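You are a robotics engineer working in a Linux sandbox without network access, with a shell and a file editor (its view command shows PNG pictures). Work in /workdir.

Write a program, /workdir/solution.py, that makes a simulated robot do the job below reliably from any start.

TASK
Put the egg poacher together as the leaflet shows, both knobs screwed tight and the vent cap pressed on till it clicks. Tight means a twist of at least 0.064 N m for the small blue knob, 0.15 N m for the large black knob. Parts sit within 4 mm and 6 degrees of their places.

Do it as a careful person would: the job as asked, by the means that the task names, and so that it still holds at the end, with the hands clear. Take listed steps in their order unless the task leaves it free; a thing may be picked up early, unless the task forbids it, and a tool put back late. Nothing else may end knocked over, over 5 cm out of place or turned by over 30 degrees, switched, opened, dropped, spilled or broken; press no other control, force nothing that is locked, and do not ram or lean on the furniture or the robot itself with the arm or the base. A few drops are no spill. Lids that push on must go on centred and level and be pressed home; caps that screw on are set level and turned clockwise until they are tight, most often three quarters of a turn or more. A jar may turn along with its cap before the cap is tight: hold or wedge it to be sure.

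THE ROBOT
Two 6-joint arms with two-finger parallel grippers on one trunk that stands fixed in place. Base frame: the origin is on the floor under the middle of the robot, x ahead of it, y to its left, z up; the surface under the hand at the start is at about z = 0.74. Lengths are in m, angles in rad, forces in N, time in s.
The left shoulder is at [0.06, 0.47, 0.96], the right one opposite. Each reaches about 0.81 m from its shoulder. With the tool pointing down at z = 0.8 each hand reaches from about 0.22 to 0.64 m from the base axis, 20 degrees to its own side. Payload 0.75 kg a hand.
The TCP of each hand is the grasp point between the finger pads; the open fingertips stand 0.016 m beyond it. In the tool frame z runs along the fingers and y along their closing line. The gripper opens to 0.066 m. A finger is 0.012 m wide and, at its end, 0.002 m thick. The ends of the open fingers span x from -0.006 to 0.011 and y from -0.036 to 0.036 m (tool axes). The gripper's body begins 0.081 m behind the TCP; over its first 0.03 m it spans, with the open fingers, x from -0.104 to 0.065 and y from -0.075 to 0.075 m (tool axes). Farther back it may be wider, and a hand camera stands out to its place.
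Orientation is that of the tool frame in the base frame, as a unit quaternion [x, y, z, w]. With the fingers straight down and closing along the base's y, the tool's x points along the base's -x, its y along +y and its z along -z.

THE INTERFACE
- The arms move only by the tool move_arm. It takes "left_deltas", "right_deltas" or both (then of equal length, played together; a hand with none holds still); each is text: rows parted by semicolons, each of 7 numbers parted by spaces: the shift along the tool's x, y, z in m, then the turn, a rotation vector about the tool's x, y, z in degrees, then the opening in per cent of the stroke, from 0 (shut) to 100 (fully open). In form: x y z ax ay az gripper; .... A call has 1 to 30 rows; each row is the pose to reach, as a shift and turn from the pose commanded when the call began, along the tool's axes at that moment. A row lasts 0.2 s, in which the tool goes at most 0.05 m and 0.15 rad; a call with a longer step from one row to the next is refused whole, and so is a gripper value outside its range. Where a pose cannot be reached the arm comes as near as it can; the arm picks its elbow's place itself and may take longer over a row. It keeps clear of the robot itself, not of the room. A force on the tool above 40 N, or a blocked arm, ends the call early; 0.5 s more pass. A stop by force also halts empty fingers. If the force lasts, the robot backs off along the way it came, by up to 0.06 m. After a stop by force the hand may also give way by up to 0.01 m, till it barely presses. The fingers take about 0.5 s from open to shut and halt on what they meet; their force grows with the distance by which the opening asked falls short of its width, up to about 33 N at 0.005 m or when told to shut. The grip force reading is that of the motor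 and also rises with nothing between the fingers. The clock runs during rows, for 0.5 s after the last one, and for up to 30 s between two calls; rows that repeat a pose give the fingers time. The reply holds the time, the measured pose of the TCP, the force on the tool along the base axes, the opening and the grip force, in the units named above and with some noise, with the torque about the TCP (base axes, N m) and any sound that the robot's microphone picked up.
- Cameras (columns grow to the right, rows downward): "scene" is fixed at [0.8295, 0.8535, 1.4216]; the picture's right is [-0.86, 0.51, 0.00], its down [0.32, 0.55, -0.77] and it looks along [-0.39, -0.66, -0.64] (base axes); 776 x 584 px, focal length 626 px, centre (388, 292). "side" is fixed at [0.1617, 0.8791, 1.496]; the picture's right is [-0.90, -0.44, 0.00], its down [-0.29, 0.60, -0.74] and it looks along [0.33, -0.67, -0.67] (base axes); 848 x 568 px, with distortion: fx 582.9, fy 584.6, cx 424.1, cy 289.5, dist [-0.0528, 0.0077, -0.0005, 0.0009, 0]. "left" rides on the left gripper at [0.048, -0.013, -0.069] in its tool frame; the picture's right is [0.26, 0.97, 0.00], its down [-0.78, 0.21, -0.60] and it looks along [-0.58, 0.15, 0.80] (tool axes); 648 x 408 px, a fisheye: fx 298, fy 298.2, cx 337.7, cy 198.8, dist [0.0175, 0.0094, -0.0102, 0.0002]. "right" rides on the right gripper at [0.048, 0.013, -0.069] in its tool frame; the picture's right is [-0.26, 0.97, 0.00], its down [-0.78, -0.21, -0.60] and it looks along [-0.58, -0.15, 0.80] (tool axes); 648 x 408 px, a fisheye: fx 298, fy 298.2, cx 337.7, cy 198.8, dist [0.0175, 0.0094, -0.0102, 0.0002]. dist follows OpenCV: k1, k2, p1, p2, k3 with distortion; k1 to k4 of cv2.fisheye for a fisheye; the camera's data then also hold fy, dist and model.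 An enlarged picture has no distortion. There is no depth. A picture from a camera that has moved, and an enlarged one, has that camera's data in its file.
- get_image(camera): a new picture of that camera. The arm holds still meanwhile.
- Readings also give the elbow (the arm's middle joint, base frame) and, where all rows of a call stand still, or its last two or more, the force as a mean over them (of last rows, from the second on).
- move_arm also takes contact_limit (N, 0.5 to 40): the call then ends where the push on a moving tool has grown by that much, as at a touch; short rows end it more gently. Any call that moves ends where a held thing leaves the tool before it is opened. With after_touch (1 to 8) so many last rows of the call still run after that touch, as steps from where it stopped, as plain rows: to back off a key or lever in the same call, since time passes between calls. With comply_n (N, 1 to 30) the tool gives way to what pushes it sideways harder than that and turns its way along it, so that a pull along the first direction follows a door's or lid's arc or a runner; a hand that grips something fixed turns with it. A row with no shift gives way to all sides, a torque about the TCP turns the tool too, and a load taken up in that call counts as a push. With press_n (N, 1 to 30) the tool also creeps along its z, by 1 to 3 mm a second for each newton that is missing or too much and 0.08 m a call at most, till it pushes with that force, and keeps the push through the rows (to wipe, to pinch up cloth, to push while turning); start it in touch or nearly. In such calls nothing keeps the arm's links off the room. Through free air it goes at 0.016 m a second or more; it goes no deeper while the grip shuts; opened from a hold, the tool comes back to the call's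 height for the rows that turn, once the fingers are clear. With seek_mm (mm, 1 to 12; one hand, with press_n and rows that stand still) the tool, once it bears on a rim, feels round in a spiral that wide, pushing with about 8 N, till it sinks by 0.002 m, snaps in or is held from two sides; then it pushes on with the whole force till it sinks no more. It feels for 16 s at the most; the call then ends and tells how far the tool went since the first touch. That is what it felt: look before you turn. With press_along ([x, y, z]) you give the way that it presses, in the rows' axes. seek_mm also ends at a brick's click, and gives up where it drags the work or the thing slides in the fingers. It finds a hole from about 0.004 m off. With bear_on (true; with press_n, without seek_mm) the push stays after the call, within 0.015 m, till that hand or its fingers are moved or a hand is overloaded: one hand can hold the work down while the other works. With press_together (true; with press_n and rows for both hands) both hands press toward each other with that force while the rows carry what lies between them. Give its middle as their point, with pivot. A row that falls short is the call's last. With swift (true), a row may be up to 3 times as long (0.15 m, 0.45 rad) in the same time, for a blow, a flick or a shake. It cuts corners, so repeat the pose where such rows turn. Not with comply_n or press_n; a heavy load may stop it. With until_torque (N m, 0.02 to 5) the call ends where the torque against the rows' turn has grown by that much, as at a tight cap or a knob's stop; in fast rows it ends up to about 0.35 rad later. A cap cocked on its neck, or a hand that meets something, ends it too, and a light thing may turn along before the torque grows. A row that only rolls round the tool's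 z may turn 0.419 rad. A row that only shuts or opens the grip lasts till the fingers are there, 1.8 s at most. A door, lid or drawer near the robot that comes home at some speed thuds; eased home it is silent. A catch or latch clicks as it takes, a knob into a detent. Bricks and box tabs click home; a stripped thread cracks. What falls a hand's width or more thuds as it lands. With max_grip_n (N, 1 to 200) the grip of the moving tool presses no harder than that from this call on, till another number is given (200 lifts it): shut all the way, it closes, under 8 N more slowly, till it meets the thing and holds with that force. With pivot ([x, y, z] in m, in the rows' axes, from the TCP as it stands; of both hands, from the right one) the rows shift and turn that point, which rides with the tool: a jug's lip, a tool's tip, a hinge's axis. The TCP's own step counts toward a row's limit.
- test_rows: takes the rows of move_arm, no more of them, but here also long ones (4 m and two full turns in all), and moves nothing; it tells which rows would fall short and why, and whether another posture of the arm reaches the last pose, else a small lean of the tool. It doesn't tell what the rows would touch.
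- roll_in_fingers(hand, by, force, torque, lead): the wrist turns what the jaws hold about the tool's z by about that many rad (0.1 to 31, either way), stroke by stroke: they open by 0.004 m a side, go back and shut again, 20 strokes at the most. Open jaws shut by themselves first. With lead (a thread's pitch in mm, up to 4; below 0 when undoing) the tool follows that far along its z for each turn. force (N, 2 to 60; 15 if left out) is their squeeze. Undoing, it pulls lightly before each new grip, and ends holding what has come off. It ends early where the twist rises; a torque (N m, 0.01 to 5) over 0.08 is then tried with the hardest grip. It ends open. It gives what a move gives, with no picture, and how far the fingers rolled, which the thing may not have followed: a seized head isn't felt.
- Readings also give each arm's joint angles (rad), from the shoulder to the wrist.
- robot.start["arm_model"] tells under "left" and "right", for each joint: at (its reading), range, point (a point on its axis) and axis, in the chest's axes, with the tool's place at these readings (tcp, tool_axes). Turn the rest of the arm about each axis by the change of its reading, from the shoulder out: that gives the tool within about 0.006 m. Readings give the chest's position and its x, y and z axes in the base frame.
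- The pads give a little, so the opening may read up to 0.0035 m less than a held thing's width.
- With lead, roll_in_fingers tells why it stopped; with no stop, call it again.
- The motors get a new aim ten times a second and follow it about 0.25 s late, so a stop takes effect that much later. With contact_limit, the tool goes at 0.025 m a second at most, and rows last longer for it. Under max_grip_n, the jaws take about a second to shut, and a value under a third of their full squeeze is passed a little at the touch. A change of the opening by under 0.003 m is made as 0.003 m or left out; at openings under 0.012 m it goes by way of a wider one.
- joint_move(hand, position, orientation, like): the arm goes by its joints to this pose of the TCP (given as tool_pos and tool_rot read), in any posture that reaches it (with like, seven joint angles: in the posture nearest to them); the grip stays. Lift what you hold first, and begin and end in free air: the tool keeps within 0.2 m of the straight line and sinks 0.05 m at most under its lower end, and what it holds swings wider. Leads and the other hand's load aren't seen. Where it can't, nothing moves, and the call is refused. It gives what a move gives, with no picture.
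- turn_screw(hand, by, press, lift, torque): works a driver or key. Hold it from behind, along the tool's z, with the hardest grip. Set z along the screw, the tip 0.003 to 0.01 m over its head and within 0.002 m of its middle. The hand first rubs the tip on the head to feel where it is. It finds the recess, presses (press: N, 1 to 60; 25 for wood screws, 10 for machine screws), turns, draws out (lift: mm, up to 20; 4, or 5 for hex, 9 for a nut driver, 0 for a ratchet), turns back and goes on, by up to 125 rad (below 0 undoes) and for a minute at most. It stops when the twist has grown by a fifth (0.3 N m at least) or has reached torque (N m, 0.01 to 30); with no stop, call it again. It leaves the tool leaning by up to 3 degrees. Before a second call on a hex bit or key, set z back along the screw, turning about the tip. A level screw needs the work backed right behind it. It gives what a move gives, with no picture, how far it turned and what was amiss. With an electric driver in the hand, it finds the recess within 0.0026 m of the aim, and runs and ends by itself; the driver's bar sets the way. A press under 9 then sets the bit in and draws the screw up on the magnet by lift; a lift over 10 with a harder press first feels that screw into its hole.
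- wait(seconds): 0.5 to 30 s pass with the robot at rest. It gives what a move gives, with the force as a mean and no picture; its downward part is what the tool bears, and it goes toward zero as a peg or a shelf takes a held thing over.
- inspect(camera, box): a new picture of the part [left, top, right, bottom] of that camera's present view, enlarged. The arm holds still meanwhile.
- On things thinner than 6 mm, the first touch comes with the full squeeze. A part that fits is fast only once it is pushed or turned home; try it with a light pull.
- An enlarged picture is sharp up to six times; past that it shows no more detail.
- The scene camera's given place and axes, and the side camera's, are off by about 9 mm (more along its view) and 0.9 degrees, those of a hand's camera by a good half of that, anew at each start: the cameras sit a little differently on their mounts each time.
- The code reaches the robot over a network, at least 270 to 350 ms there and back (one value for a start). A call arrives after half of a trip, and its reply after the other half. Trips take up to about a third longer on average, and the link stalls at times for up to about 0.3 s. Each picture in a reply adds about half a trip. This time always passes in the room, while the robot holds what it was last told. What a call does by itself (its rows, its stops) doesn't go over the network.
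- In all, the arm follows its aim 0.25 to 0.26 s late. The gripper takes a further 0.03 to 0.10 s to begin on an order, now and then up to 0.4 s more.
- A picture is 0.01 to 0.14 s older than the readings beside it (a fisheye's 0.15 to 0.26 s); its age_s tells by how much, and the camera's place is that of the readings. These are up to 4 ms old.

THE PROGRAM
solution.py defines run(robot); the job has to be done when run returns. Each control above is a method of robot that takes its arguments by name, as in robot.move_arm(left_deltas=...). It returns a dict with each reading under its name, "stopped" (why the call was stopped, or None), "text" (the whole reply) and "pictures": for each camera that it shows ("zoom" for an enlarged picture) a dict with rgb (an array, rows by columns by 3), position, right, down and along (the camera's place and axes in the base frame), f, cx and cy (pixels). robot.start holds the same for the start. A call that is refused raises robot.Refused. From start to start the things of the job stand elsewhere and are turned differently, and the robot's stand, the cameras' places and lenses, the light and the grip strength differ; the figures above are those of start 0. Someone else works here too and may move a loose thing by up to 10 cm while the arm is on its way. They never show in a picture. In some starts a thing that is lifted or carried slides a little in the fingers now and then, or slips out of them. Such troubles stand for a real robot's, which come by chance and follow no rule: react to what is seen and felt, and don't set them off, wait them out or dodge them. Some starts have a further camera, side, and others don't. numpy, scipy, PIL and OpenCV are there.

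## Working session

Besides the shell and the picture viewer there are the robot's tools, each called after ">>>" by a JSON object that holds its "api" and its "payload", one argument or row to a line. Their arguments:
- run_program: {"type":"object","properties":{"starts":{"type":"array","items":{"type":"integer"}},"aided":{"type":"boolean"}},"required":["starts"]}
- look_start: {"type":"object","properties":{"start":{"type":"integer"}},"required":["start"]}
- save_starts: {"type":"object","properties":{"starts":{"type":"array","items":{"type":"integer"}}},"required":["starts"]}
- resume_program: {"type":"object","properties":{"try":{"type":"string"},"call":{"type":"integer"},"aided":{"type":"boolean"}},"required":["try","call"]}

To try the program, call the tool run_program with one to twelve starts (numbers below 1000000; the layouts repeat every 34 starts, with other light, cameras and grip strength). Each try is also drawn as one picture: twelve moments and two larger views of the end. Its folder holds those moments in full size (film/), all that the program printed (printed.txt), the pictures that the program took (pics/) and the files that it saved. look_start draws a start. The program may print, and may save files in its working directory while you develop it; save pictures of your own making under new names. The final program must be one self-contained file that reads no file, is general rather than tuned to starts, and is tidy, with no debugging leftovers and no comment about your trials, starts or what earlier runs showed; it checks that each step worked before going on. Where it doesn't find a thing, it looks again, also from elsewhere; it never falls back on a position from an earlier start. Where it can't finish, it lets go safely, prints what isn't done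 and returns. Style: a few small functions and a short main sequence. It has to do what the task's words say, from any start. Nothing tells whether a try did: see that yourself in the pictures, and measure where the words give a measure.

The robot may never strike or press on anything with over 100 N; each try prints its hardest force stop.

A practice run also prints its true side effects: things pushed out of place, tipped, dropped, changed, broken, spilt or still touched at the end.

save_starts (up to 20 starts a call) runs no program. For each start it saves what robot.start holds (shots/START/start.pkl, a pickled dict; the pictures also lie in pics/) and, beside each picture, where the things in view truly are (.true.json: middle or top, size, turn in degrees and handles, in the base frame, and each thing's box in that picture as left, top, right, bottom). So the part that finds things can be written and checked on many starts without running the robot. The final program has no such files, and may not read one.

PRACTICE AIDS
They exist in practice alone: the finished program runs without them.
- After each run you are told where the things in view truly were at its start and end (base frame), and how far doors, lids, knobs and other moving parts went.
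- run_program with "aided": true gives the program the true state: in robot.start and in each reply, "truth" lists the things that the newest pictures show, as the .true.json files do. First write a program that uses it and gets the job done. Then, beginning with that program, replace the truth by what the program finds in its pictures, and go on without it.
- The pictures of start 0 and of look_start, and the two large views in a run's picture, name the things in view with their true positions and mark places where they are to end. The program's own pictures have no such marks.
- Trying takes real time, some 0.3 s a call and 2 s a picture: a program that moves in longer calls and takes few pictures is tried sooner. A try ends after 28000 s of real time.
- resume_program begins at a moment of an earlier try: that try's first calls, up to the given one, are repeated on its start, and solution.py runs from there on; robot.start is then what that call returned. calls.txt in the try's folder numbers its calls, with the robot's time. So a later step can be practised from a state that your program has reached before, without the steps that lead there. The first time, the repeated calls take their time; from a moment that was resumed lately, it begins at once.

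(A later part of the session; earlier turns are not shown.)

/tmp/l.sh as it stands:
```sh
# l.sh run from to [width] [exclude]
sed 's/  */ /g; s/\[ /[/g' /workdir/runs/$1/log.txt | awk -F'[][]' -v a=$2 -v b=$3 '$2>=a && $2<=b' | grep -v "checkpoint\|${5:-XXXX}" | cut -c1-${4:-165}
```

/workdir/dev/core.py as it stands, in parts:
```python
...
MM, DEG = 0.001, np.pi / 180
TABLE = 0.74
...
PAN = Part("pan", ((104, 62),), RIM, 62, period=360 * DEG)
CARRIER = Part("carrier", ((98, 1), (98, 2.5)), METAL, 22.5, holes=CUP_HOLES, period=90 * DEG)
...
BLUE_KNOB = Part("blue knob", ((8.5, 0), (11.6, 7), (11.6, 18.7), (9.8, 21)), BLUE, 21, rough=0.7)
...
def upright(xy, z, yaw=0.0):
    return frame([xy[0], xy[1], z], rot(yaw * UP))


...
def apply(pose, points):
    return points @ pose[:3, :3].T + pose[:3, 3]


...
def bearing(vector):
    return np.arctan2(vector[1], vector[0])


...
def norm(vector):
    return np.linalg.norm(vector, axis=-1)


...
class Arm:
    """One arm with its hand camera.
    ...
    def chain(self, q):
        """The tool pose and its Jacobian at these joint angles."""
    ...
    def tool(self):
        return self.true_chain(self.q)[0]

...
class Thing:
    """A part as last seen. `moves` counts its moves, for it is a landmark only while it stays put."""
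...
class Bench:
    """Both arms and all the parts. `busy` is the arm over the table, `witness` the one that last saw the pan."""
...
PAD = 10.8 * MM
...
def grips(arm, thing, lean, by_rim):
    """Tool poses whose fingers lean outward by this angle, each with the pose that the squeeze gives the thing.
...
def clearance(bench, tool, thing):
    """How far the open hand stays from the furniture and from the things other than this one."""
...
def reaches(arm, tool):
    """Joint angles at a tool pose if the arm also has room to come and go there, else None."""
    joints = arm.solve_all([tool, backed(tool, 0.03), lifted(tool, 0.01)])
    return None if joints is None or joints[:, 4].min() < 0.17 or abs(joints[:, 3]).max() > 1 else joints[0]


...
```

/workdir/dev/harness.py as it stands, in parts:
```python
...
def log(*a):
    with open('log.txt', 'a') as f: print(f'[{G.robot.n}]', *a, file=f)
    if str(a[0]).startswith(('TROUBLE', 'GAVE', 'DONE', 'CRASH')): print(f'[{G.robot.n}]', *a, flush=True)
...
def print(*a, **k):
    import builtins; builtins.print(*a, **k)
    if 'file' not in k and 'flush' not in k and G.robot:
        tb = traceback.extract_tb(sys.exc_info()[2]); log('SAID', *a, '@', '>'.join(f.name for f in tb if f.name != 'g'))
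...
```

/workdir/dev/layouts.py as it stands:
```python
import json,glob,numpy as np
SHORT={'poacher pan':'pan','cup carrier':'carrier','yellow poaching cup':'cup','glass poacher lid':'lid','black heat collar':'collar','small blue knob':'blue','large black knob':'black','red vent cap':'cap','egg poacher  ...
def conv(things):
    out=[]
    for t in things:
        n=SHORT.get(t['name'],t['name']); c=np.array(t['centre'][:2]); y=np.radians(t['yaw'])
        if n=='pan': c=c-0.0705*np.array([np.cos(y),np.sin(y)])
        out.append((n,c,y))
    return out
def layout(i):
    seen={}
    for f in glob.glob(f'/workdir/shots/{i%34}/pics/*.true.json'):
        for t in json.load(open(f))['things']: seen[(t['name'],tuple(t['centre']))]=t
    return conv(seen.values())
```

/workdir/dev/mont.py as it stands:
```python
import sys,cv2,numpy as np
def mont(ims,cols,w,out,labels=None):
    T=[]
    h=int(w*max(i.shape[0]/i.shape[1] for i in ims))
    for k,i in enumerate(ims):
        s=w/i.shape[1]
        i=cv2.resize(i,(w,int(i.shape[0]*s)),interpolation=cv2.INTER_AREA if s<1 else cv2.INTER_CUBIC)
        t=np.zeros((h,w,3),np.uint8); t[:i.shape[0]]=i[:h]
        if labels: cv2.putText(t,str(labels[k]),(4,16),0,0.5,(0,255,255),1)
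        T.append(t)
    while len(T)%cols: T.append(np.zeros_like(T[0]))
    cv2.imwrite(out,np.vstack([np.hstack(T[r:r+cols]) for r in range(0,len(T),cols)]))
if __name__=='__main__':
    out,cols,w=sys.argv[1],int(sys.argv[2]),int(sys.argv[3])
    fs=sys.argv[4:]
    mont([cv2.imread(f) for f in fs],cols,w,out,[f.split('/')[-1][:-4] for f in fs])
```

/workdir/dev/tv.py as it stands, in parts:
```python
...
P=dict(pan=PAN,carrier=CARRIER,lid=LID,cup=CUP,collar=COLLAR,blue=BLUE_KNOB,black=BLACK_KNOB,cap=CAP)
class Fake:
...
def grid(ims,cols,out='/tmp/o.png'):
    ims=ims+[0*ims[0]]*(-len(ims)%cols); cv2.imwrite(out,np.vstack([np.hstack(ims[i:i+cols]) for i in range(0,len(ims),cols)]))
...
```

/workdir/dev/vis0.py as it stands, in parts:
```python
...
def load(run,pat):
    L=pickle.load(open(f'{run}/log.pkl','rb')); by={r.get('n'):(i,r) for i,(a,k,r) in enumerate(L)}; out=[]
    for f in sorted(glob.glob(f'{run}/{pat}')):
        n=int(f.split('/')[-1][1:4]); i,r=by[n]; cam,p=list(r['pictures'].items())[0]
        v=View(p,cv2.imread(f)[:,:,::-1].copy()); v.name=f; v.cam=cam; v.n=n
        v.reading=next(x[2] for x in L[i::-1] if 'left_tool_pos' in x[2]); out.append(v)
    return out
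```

```bash
cd /workdir; export OMP_NUM_THREADS=1; bash /tmp/l.sh 022_start171 504 620 130 "bear"; ls runs/022_start171/i0*.png | awk -F'i0|.png' '$2>=535 && $2<570{printf "%s ",$2}'; python3 - <<'EOF'
import sys; sys.path.insert(0,'dev')
from tv import *
ims=[]
for run,ns in(('183',[339,341,343]),('171',[539,541,543])):
    fs=sorted(glob.glob(f'runs/022_start{run}/i0*.png'))
    ns=[int(f[-8:-4]) for f in fs if int(f[-8:-4])>=ns[0]-1][:3]
    for n in ns:
        im=cv2.imread(f'runs/022_start{run}/i{n:04d}.png'); cv2.putText(im,f'{run}/{n}',(5,20),0,.7,(0,0,255),2); ims.append(im)
grid([ims[i] for i in(0,3,1,4,2,5)],2)
EOF
```

```text
[504] ! stopped in row 27 (right hand): the held thing left the tool; the commanded pose is now the measured one
[504] SAID Trying again, as the right arm was stopped: stopped in row 27 (right hand): the held thing left the tool; the commanded
[504] FELL collar [328.5 42. 842. ] err [-14.5 37. 2. ] TILT 10
[506] released err [-14.2 36.8 35.8] TILT 10
[540] sight l collar slack 130 True m 0.37 s 1.00 err [-3.2 -2.5 1.2] TILT 10 
[542] sight l collar slack 130 True m 0.47 s 1.00 err [-3.4 -2.3 1.7] TILT 10 
[544] sight l collar slack 130 False m 0.06 s 1.00 err [-3.4 -2.3 1.7] TILT 10 
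[546] sight l lid slack 6 True m 0.48 s 0.84 err [-2.7 -1.8 -0.1] yaw 1 votes 1.31
[548] sight l collar slack 6 True m 0.40 s 1.00 err [-3.7 -1.9 0.3] TILT 10 
[550] sight l collar slack 5 True m 0.37 s 1.00 err [-3.2 -1.8 1.8] TILT 10 
[552] sight l collar slack 2 True m 0.31 s 1.00 err [-3.4 -2. 2.1] TILT 10 
[558] SAID Trying again, as the collar is not in the hand. @ persist>assemble>install>fetch>pick>close_on>check_grip
[558] FELL collar [338.2 2.4 740. ] err [-5.8 1.4 -99. ] TILT 10
[560] released err [-5.7 2.4 1.3] TILT 10
[563] sight l collar slack 130 False m 0.05 s 1.00 err [-5.8 2.4 -99. ] TILT 10 
[565] sight l collar slack 130 False m 0.04 s 1.00 err [-5.8 2.4 -99. ] TILT 10 
[567] sight l collar slack 130 False m 0.03 s 0.88 err [-5.8 2.4 -99. ] TILT 10 
[598] sight r collar slack 130 False m 0.15 s 0.77 err [-111.3 -38.4 -99. ] TILT 10 
[600] sight r collar slack 130 False m 0.11 s 0.79 err [-111.3 -38.4 -99. ] TILT 10 
[602] sight r collar slack 130 False m 0.22 s 0.54 err [-111.3 -38.4 -99. ] TILT 10 
[605] sight l collar slack 130 False m 0.08 s 1.00 err [433.4 362.1 -99. ] TILT 10 
[607] sight l collar slack 130 False m 0.12 s 1.00 err [433.4 362.1 -99. ] TILT 10 
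[609] sight l collar slack 130 False m 0.08 s 1.00 err [433.4 362.1 -99. ] TILT 10 
[611] sight l collar slack 130 False m 0.05 s 1.00 err [-5.8 2.4 -99. ] TILT 10 
[613] sight l collar slack 130 False m 0.06 s 1.00 err [-5.8 2.4 -99. ] TILT 10 
[615] sight l collar slack 130 False m 0.08 s 1.00 err [-5.8 2.4 -99. ] TILT 10 
[615] SAID Trying again, as the collar is nowhere in sight. @ persist>recover>search
[618] sight l collar slack 130 False m 0.06 s 1.00 err [-5.8 2.4 -99. ] TILT 10 
[620] sight l collar slack 130 False m 0.05 s 1.00 err [-5.8 2.4 -99. ] TILT 10 
535 537 540 542 544 546 548 550 552 563 565 567 569 
```

View /tmp/o.png

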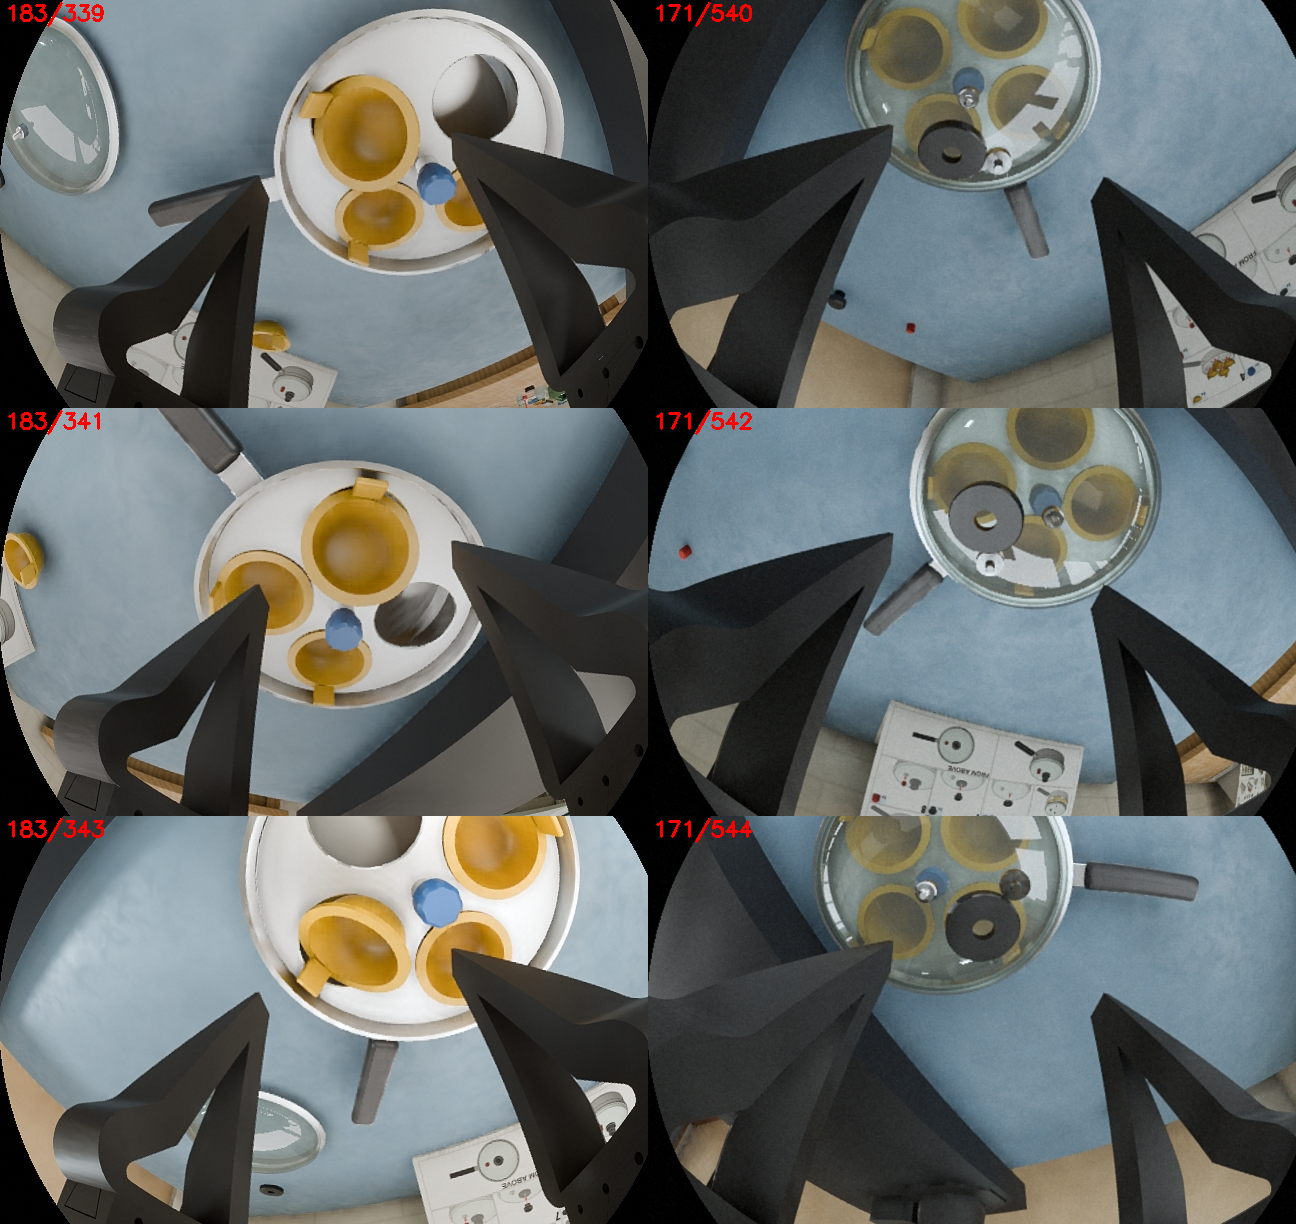

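```bash
cd /workdir; for f in runs/0{17,19,20,21,22}_start*/log.txt; do awk -v f=$(dirname $f | cut -c6-) '/PICKED/{p=$0} /held thing left/ && /!/{print f, p, "->", $1, $5, $6; w=1} /FELL/ && w{print "      ", $0; w=0}' $f; done | sed 's/  */ /g' | cut -c1-110 | paste - - | cut -c1-170
```

```text
020_start105 [415] PICKED right lid lean 1 -> [416] stopped in	020_start111 [414] PICKED right black knob lean 1 -> [471] stopped in
020_start114 [56] PICKED left carrier lean 1 -> [57] row 7	020_start122 [65] PICKED left carrier lean 1 -> [75] row 4
020_start124 [342] PICKED left cup lean 42 -> [343] row 8	021_start160 [286] PICKED left cup lean 1 -> [315] row 4
 [315] FELL cup [333.4 1.2 762.5] err [ 7.4 4.2 -1. ] yaw 3	022_start171 [310] PICKED left cup lean 5 -> [312] row 26
 [312] FELL cup [337.2 -9.9 762.5] err [-2.8 0.1 -1. ] yaw -0	022_start171 [503] PICKED right collar lean 4 -> [504] row 27
 [504] FELL collar [328.5 42. 842. ] err [-14.5 37. 2. ] TILT 10	022_start180 [405] PICKED right lid lean 15 -> [406] row 7
 [406] FELL lid [ 658.1 -254.1 740. ] err [ 3.1 -2.1 0. ] yaw 2	022_start183 [303] PICKED left cup lean 1 -> [305] row 28
 [305] FELL cup [337.8 -16.7 762.5] err [ -0.2 5.3 -13. ] yaw -3 TILT 37	022_start202 [426] PICKED right lid lean 0 -> [427] row 4
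 [427] FELL lid [ 475.5 -157.6 740. ] err [9.5 3.4 0. ] yaw 0	awk: fatal: cannot open file `runs/017_start*/log.txt' for reading: No such file or directory
```

```bash
cd /workdir; export OMP_NUM_THREADS=1; ls runs | cut -c1-3 | uniq -c | xargs; cat > /tmp/slips.py <<'EOF'
import sys,pickle,glob; import numpy as np
for f in sorted(glob.glob('/workdir/runs/*/log.pkl')):
    try: L=pickle.load(open(f,'rb'))
    except Exception as e: continue
    t0=None; out=[]; nl=0; load=None; path=0
    for name,k,r in L:
        if name=='note' and 'load' in k: load=k['load']
        if name!='move_arm' or not isinstance(r,dict) or 'time_s' not in r: continue
        h='left' if 'left_deltas' in k else 'right'; g=float(k[h+'_deltas'].split()[-1]); p=np.array(r[h+'_tool_pos'])
        if g==0 and t0 is None: t0=r['time_s']; p0=p; nl+=1
        if r.get('stopped') and 'left the tool' in r['stopped'] and t0: out.append('%s grip#%d %.1fs dxy %.0f dz %.0f to-pan %.0f %s'%(load,nl,r['time_s']-t0,1000*np.linalg.norm((p-p0)[:2]),1000*(p-p0)[2],1000*np.linalg.norm(p[:2]-[.32,.03]),r['stopped'][8:18]))
        if g>0: t0=None
    for o in out: print(f.split('/')[3],o)
EOF
python3 /tmp/slips.py; cat runs/022_start171/printed.txt | tail -5 | cut -c1-200; ls runs/022_start171 | grep -v "^i0\|state"
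```

```text
1 003 1 004 1 005 4 006 2 007 2 008 12 009 2 010 1 011 1 012 1 013 1 014 1 015 1 016 12 017 12 018 10 019 12 020 12 021 12 022
017_start10 lid grip#1 4.0s dxy 5 dz 111 to-pan 437 in row 6 (
017_start5 carrier grip#1 4.5s dxy 51 dz 29 to-pan 222 in row 5 (
020_start105 lid grip#20 4.6s dxy 3 dz 124 to-pan 361 in row 7 (
020_start111 black knob grip#18 137.4s dxy 211 dz 160 to-pan 355 in row 30 
020_start114 carrier grip#1 4.4s dxy 5 dz 100 to-pan 276 in row 7 (
020_start122 carrier grip#1 18.8s dxy 326 dz 65 to-pan 5 in row 4 (
020_start124 cup grip#16 5.1s dxy 141 dz 16 to-pan 563 in row 8 (
021_start160 cup grip#16 67.1s dxy 559 dz 69 to-pan 55 in row 4 (
022_start171 cup grip#18 15.6s dxy 414 dz 110 to-pan 76 in row 26 
022_start171 collar grip#23 9.2s dxy 520 dz 136 to-pan 12 in row 27 
022_start180 lid grip#19 4.6s dxy 5 dz 108 to-pan 439 in row 7 (
022_start183 cup grip#15 15.9s dxy 529 dz 81 to-pan 79 in row 28 
022_start202 lid grip#16 5.4s dxy 2 dz 87 to-pan 243 in row 4 (
Trying again, as the collar is nowhere in sight.
Trying again, as the collar is nowhere in sight.
Trying again, as the collar is nowhere in sight.
Trying again, as the collar is nowhere in sight.
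Not done, as the collar could not be handled. Not fitted: collar, black knob, vent cap.
calls.txt
film
film.png
log.pkl
log.txt
pics
printed.txt
solution.py
```

```bash
cd /workdir; export OMP_NUM_THREADS=1; cat > /tmp/t.py <<'EOF'
import sys; sys.path.insert(0,'dev')
from tv import *
np.set_printoptions(precision=3)
a=Arm(Fake(0),'right'); print(a.limits.T); print(a.pivots, a.shoulder, a.zero)
best=[]
for q1 in (a.limits[1,1],a.limits[1,1]-.03):
  for lean in (30,40,45,50,55,60,70):
    b=None
    for q2 in np.arange(a.limits[2,0],1.3,.002):
        q4=np.pi-q1-q2-lean*DEG
        T=a.chain(np.array([0,q1,q2,0,q4,0]))[0]; tip=apply(T,np.array([0,0,PAD]))
        if abs(tip[2]-TABLE-0.010)<0.001: b=(q2,q4,norm(tip[:2]-a.shoulder[:2]),np.degrees(np.arccos(-T[2,2])))
    print('%.2f'%q1,lean,b and np.array(b))
EOF
python3 /tmp/t.py; python3 - <<'EOF'
import sys; sys.path.insert(0,'/workdir/dev')
from tv import *
import collections
D=collections.defaultdict(list)
for i in range(34):
    for n,c,y in layout(i):
        if n in P: D[n].append(min(norm(c-[.06,s*.47]) for s in(1,-1)))
for n,d in D.items(): print(n,len(d),np.sort(np.round(d,2))[::-1][:12].round(2).tolist())
EOF
```

```text
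[[-3.054 -1.815  0.035 -3.054 -1.833 -3.054]
 [ 3.054  1.222  3.107  3.054  2.199  3.054]]
[[ 0.06  -0.47   0.912]
 [ 0.06  -0.47   0.96 ]
 [ 0.191 -0.337  1.202]
 [ 0.331 -0.196  1.177]
 [ 0.4   -0.125  1.165]
 [ 0.399 -0.126  1.06 ]] [ 0.06 -0.47  0.96] [0.792 0.462 1.232 0.001 1.463 0.792]
1.22 30 [ 0.603  0.793  0.698 30.035]
1.22 40 [ 0.675  0.547  0.722 40.035]
1.22 45 [ 0.719  0.416  0.731 45.035]
1.22 50 [ 0.769  0.278  0.738 50.035]
1.22 55 [ 0.823  0.137  0.742 55.035]
1.22 60 [ 0.881 -0.008  0.743 60.035]
1.22 70 [ 1.015 -0.317  0.736 70.035]
1.19 30 [ 0.663  0.763  0.694 30.035]
1.19 40 [ 0.737  0.515  0.717 40.035]
1.19 45 [ 0.781  0.384  0.726 45.035]
1.19 50 [ 0.831  0.246  0.732 50.035]
1.19 55 [ 0.887  0.103  0.735 55.035]
1.19 60 [ 0.947 -0.044  0.736 60.035]
1.19 70 [ 1.085 -0.357  0.727 70.035]
pan 34 [0.66, 0.65, 0.65, 0.65, 0.64, 0.64, 0.64, 0.64, 0.64, 0.64, 0.64, 0.62]
carrier 34 [0.65, 0.64, 0.59, 0.58, 0.57, 0.57, 0.56, 0.56, 0.56, 0.56, 0.54, 0.54]
cup 136 [0.74, 0.74, 0.74, 0.74, 0.74, 0.73, 0.73, 0.73, 0.72, 0.72, 0.72, 0.71]
lid 34 [0.64, 0.6, 0.59, 0.59, 0.58, 0.57, 0.57, 0.57, 0.56, 0.55, 0.54, 0.54]
collar 34 [0.7, 0.61, 0.59, 0.58, 0.54, 0.54, 0.53, 0.53, 0.52, 0.46, 0.45, 0.43]
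blue 34 [0.66, 0.64, 0.62, 0.53, 0.52, 0.51, 0.51, 0.5, 0.49, 0.48, 0.47, 0.47]
black 34 [0.7, 0.68, 0.66, 0.66, 0.61, 0.6, 0.6, 0.57, 0.57, 0.55, 0.55, 0.51]
cap 34 [0.7, 0.7, 0.69, 0.66, 0.65, 0.64, 0.63, 0.63, 0.63, 0.62, 0.58, 0.58]
```

```bash
cd /workdir; export OMP_NUM_THREADS=1; cat > /tmp/moves.py <<'EOF'
import sys; sys.path.insert(0,'/workdir/dev')
from tv import *
from layouts import SHORT as LONG
for f in sorted(glob.glob('/workdir/runs/02[0-9]_*/log.pkl')):
    L=pickle.load(open(f,'rb')); last={}; shut=False; tool=None; t=0
    for name,k,r in L:
        if not isinstance(r,dict): continue
        if name=='move_arm':
            h='left' if 'left_deltas' in k else 'right'; tool=np.array(r[h+'_tool_pos']); t=r['time_s']
        T=r.get('truth')
        if not T: continue
        cur={}
        for x in T:
            if LONG.get(x['name']) in P and x['centre'][2]<.775 and LONG[x['name']]!='pan': cur.setdefault(LONG[x['name']],[]).append((np.array(x['centre']),x['yaw']))
        for n,ps in cur.items():
            old=last.setdefault(n,[])
            for p,y in ps:
                d=[norm((p-o[0])[:2]) for o in old]
                if d and min(d)<.015: old[int(np.argmin(d))]=(p,y); continue
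                if d and min(d)<.12 and tool is not None:
                    cand=[o for o,dd in zip(old,d) if dd<.12 and all(norm((p2-o[0])[:2])>.015 for p2,_ in ps)]
                    if cand:
                        o=cand[0]; rr=lambda c:min(norm(c[:2]-[.06,s*.47]) for s in(1,-1))
                        if norm(tool[:2]-p[:2])>.042 or tool[2]>.85: print(f.split('/')[3],r.get('n'),n,'by %.0f'%(1000*norm((p-o[0])[:2])),'yaw %d'%((y-o[1]+180)%360-180),'reach %.2f -> %.2f'%(rr(o[0]),rr(p)),'to',(p[:2]*1000).round(),'tool',((tool-o[0])*1000).round())
                        old[:]=[x for x in old if x is not o]
                old.append((p,y))
EOF
python3 /tmp/moves.py | sed 's/  */ /g; s/_start/_/'
```

```text
020_114 360 lid by 64 yaw 2 reach 0.56 -> 0.62 to [ 635. -238.] tool [ 5. 4. 77.]
020_114 361 lid by 19 yaw 0 reach 0.62 -> 0.64 to [ 653. -233.] tool [-56. -14. 77.]
020_119 34 blue by 44 yaw 5 reach 0.40 -> 0.42 to [351. 171.] tool [-23. -6. 57.]
020_119 280 cup by 20 yaw 3 reach 0.57 -> 0.56 to [616. 557.] tool [ 19. -13. 21.]
020_128 291 cup by 58 yaw 1 reach 0.46 -> 0.46 to [461. 254.] tool [-30. -2. 74.]
020_128 406 cup by 21 yaw 0 reach 0.74 -> 0.75 to [652. -5.] tool [-10. 33. 19.]
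020_132 32 blue by 52 yaw -2 reach 0.47 -> 0.49 to [366. -85.] tool [ 5. -11. 58.]
020_132 33 blue by 23 yaw 0 reach 0.49 -> 0.50 to [389. -89.] tool [-46. -1. 58.]
020_132 351 cup by 119 yaw 12 reach 0.73 -> 0.62 to [556. 106.] tool [-105. 117. 13.]
021_140 437 cup by 22 yaw 1 reach 0.67 -> 0.68 to [741. 409.] tool [-52. -13. 11.]
021_142 280 black by 69 yaw -180 reach 0.57 -> 0.55 to [ 610. -409.] tool [ 1. 0. 148.]
021_147 339 cup by 59 yaw 0 reach 0.72 -> 0.77 to [718. 68.] tool [-56. 17. 65.]
021_155 85 cap by 77 yaw -84 reach 0.39 -> 0.32 to [ 370. -394.] tool [11. 44. 48.]
021_169 43 cap by 20 yaw 1 reach 0.47 -> 0.46 to [ 516. -465.] tool [ 1. 1. 130.]
021_169 198 blue by 74 yaw 0 reach 0.38 -> 0.44 to [326. 114.] tool [ 33. -22. 50.]
021_169 199 blue by 18 yaw 1 reach 0.44 -> 0.46 to [330. 96.] tool [18. 50. 50.]
022_170 534 cap by 66 yaw -3 reach 0.70 -> 0.77 to [ 802. -280.] tool [-17. -9. 48.]
022_170 535 cap by 31 yaw 4 reach 0.77 -> 0.80 to [ 833. -277.] tool [-84. -14. 47.]
022_174 34 blue by 31 yaw 0 reach 0.53 -> 0.55 to [355. -10.] tool [-20. 24. 55.]
022_175 34 carrier by 51 yaw -1 reach 0.56 -> 0.54 to [505. 159.] tool [-3. -8. 53.]
022_180 485 black by 26 yaw 0 reach 0.31 -> 0.28 to [ 264. -278.] tool [25. 10. 58.]
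022_181 281 cup by 53 yaw -1 reach 0.69 -> 0.66 to [703. 314.] tool [-47. -3. 72.]
022_191 90 carrier by 70 yaw 9 reach 0.64 -> 0.61 to [539. 91.] tool [ -0. 120. 52.]
022_193 316 cup by 52 yaw -1 reach 0.42 -> 0.37 to [406. 331.] tool [ 8. -34. 75.]
022_193 317 cup by 28 yaw 0 reach 0.37 -> 0.35 to [382. 346.] tool [ 52. -62. 75.]
022_202 175 cup by 61 yaw 0 reach 0.45 -> 0.41 to [448. 595.] tool [26. -2. 67.]
022_202 176 cup by 31 yaw 2 reach 0.41 -> 0.39 to [423. 613.] tool [ 75. -39. 66.]
022_202 273 cup by 19 yaw 1 reach 0.66 -> 0.67 to [720. 608.] tool [-43. -29. 13.]
```

```bash
cd /workdir; export OMP_NUM_THREADS=1; bash /tmp/l.sh 022_start186 60 100 130 "bear" | grep -v "load\|sight . pan\|sight . carr"; cat > /tmp/t.py <<'EOF'
import sys; sys.path.insert(0,'dev')
from tv import *
b=Bench(Fake(16)); b.things=[Thing(P[n],upright(c,TABLE,y)) for n,c,y in layout(186) if n in P]
b[PAN].pose=upright((.316,.029),TABLE,-37*DEG); b[CARRIER].pose=upright((.316,.029),TABLE+.046,0); b[CARRIER].level=TABLE+.046
k=b[BLUE_KNOB]; k.pose=upright((.237,.133),TABLE)
for lean in (0,8,16):
  for tool,_ in list(grips(b.left,k,lean*DEG,False)):
    print(lean,'%.0f'%np.degrees(bearing(-tool[:,0])),reaches(b.left,tool) is not None,'%.1f'%(1000*clearance(b,tool,k)),end=' | ')
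  print()
EOF
python3 /tmp/t.py
```

```text
[60] DRAGGED [316.6 29.5] err [0.9 -2.9 0.6] yaw 114
[77] PICKED left carrier lean 0
[86] OFFERED carrier believed [-0.2 1. 21. ] TRUE off seat [-0.7 -1.4 20.8] tilt 1 yaw -41
[92] descended bel [1. -1.1 0.9] TRUE off seat [-0.7 -1.4 -0.2] tilt 0 yaw -41 F [-5. 10. 7.] op 15.1
[92] DOWN bel [1. -1.1 0.9] TRUE off seat [-0.7 -1.4 -0.2] tilt 0 yaw -41 F [-5. 10. 7.] op 15.1
[94] released bel [0.9 -0.9 0.8] TRUE off seat [-0.7 -1.4 -0.2] tilt 0 yaw -41 F [-1. 2. -0.] op 41.0
[97] INSTALLED carrier TRUE off seat [-0.7 -1.4 -0.2] tilt 0 yaw -41 t 201
[97] SAID Trying again, as no grip reaches the blue knob. @ persist>assemble>install>fetch>set_aside>pick
0 28 True -11.5 | 0 -152 True -12.1 | 0 43 True -10.9 | 0 -137 True -11.0 | 0 58 True -13.8 | 0 -122 True -11.2 | 0 73 True -11.9 | 0 -107 True -10.0 | 0 88 True -10.0 | 0 -92 True -5.2 | 0 103 False -2.1 | 0 -77 True 1.5 | 0 118 False 2.0 | 0 -62 True 2.0 | 0 133 False 3.3 | 0 -47 True 2.0 | 0 148 True 0.8 | 0 -32 True 3.0 | 0 163 True -9.3 | 0 -17 True -2.6 | 0 178 True -10.6 | 0 -2 True -10.0 | 0 -167 True -13.8 | 0 13 True -10.5 | 
8 103 False -0.8 | 8 -77 True -1.7 | 8 118 False 0.7 | 8 -62 True -0.3 | 8 133 False 2.3 | 8 -47 True 1.4 | 
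16 118 False -1.3 | 16 -62 True -3.3 | 
```

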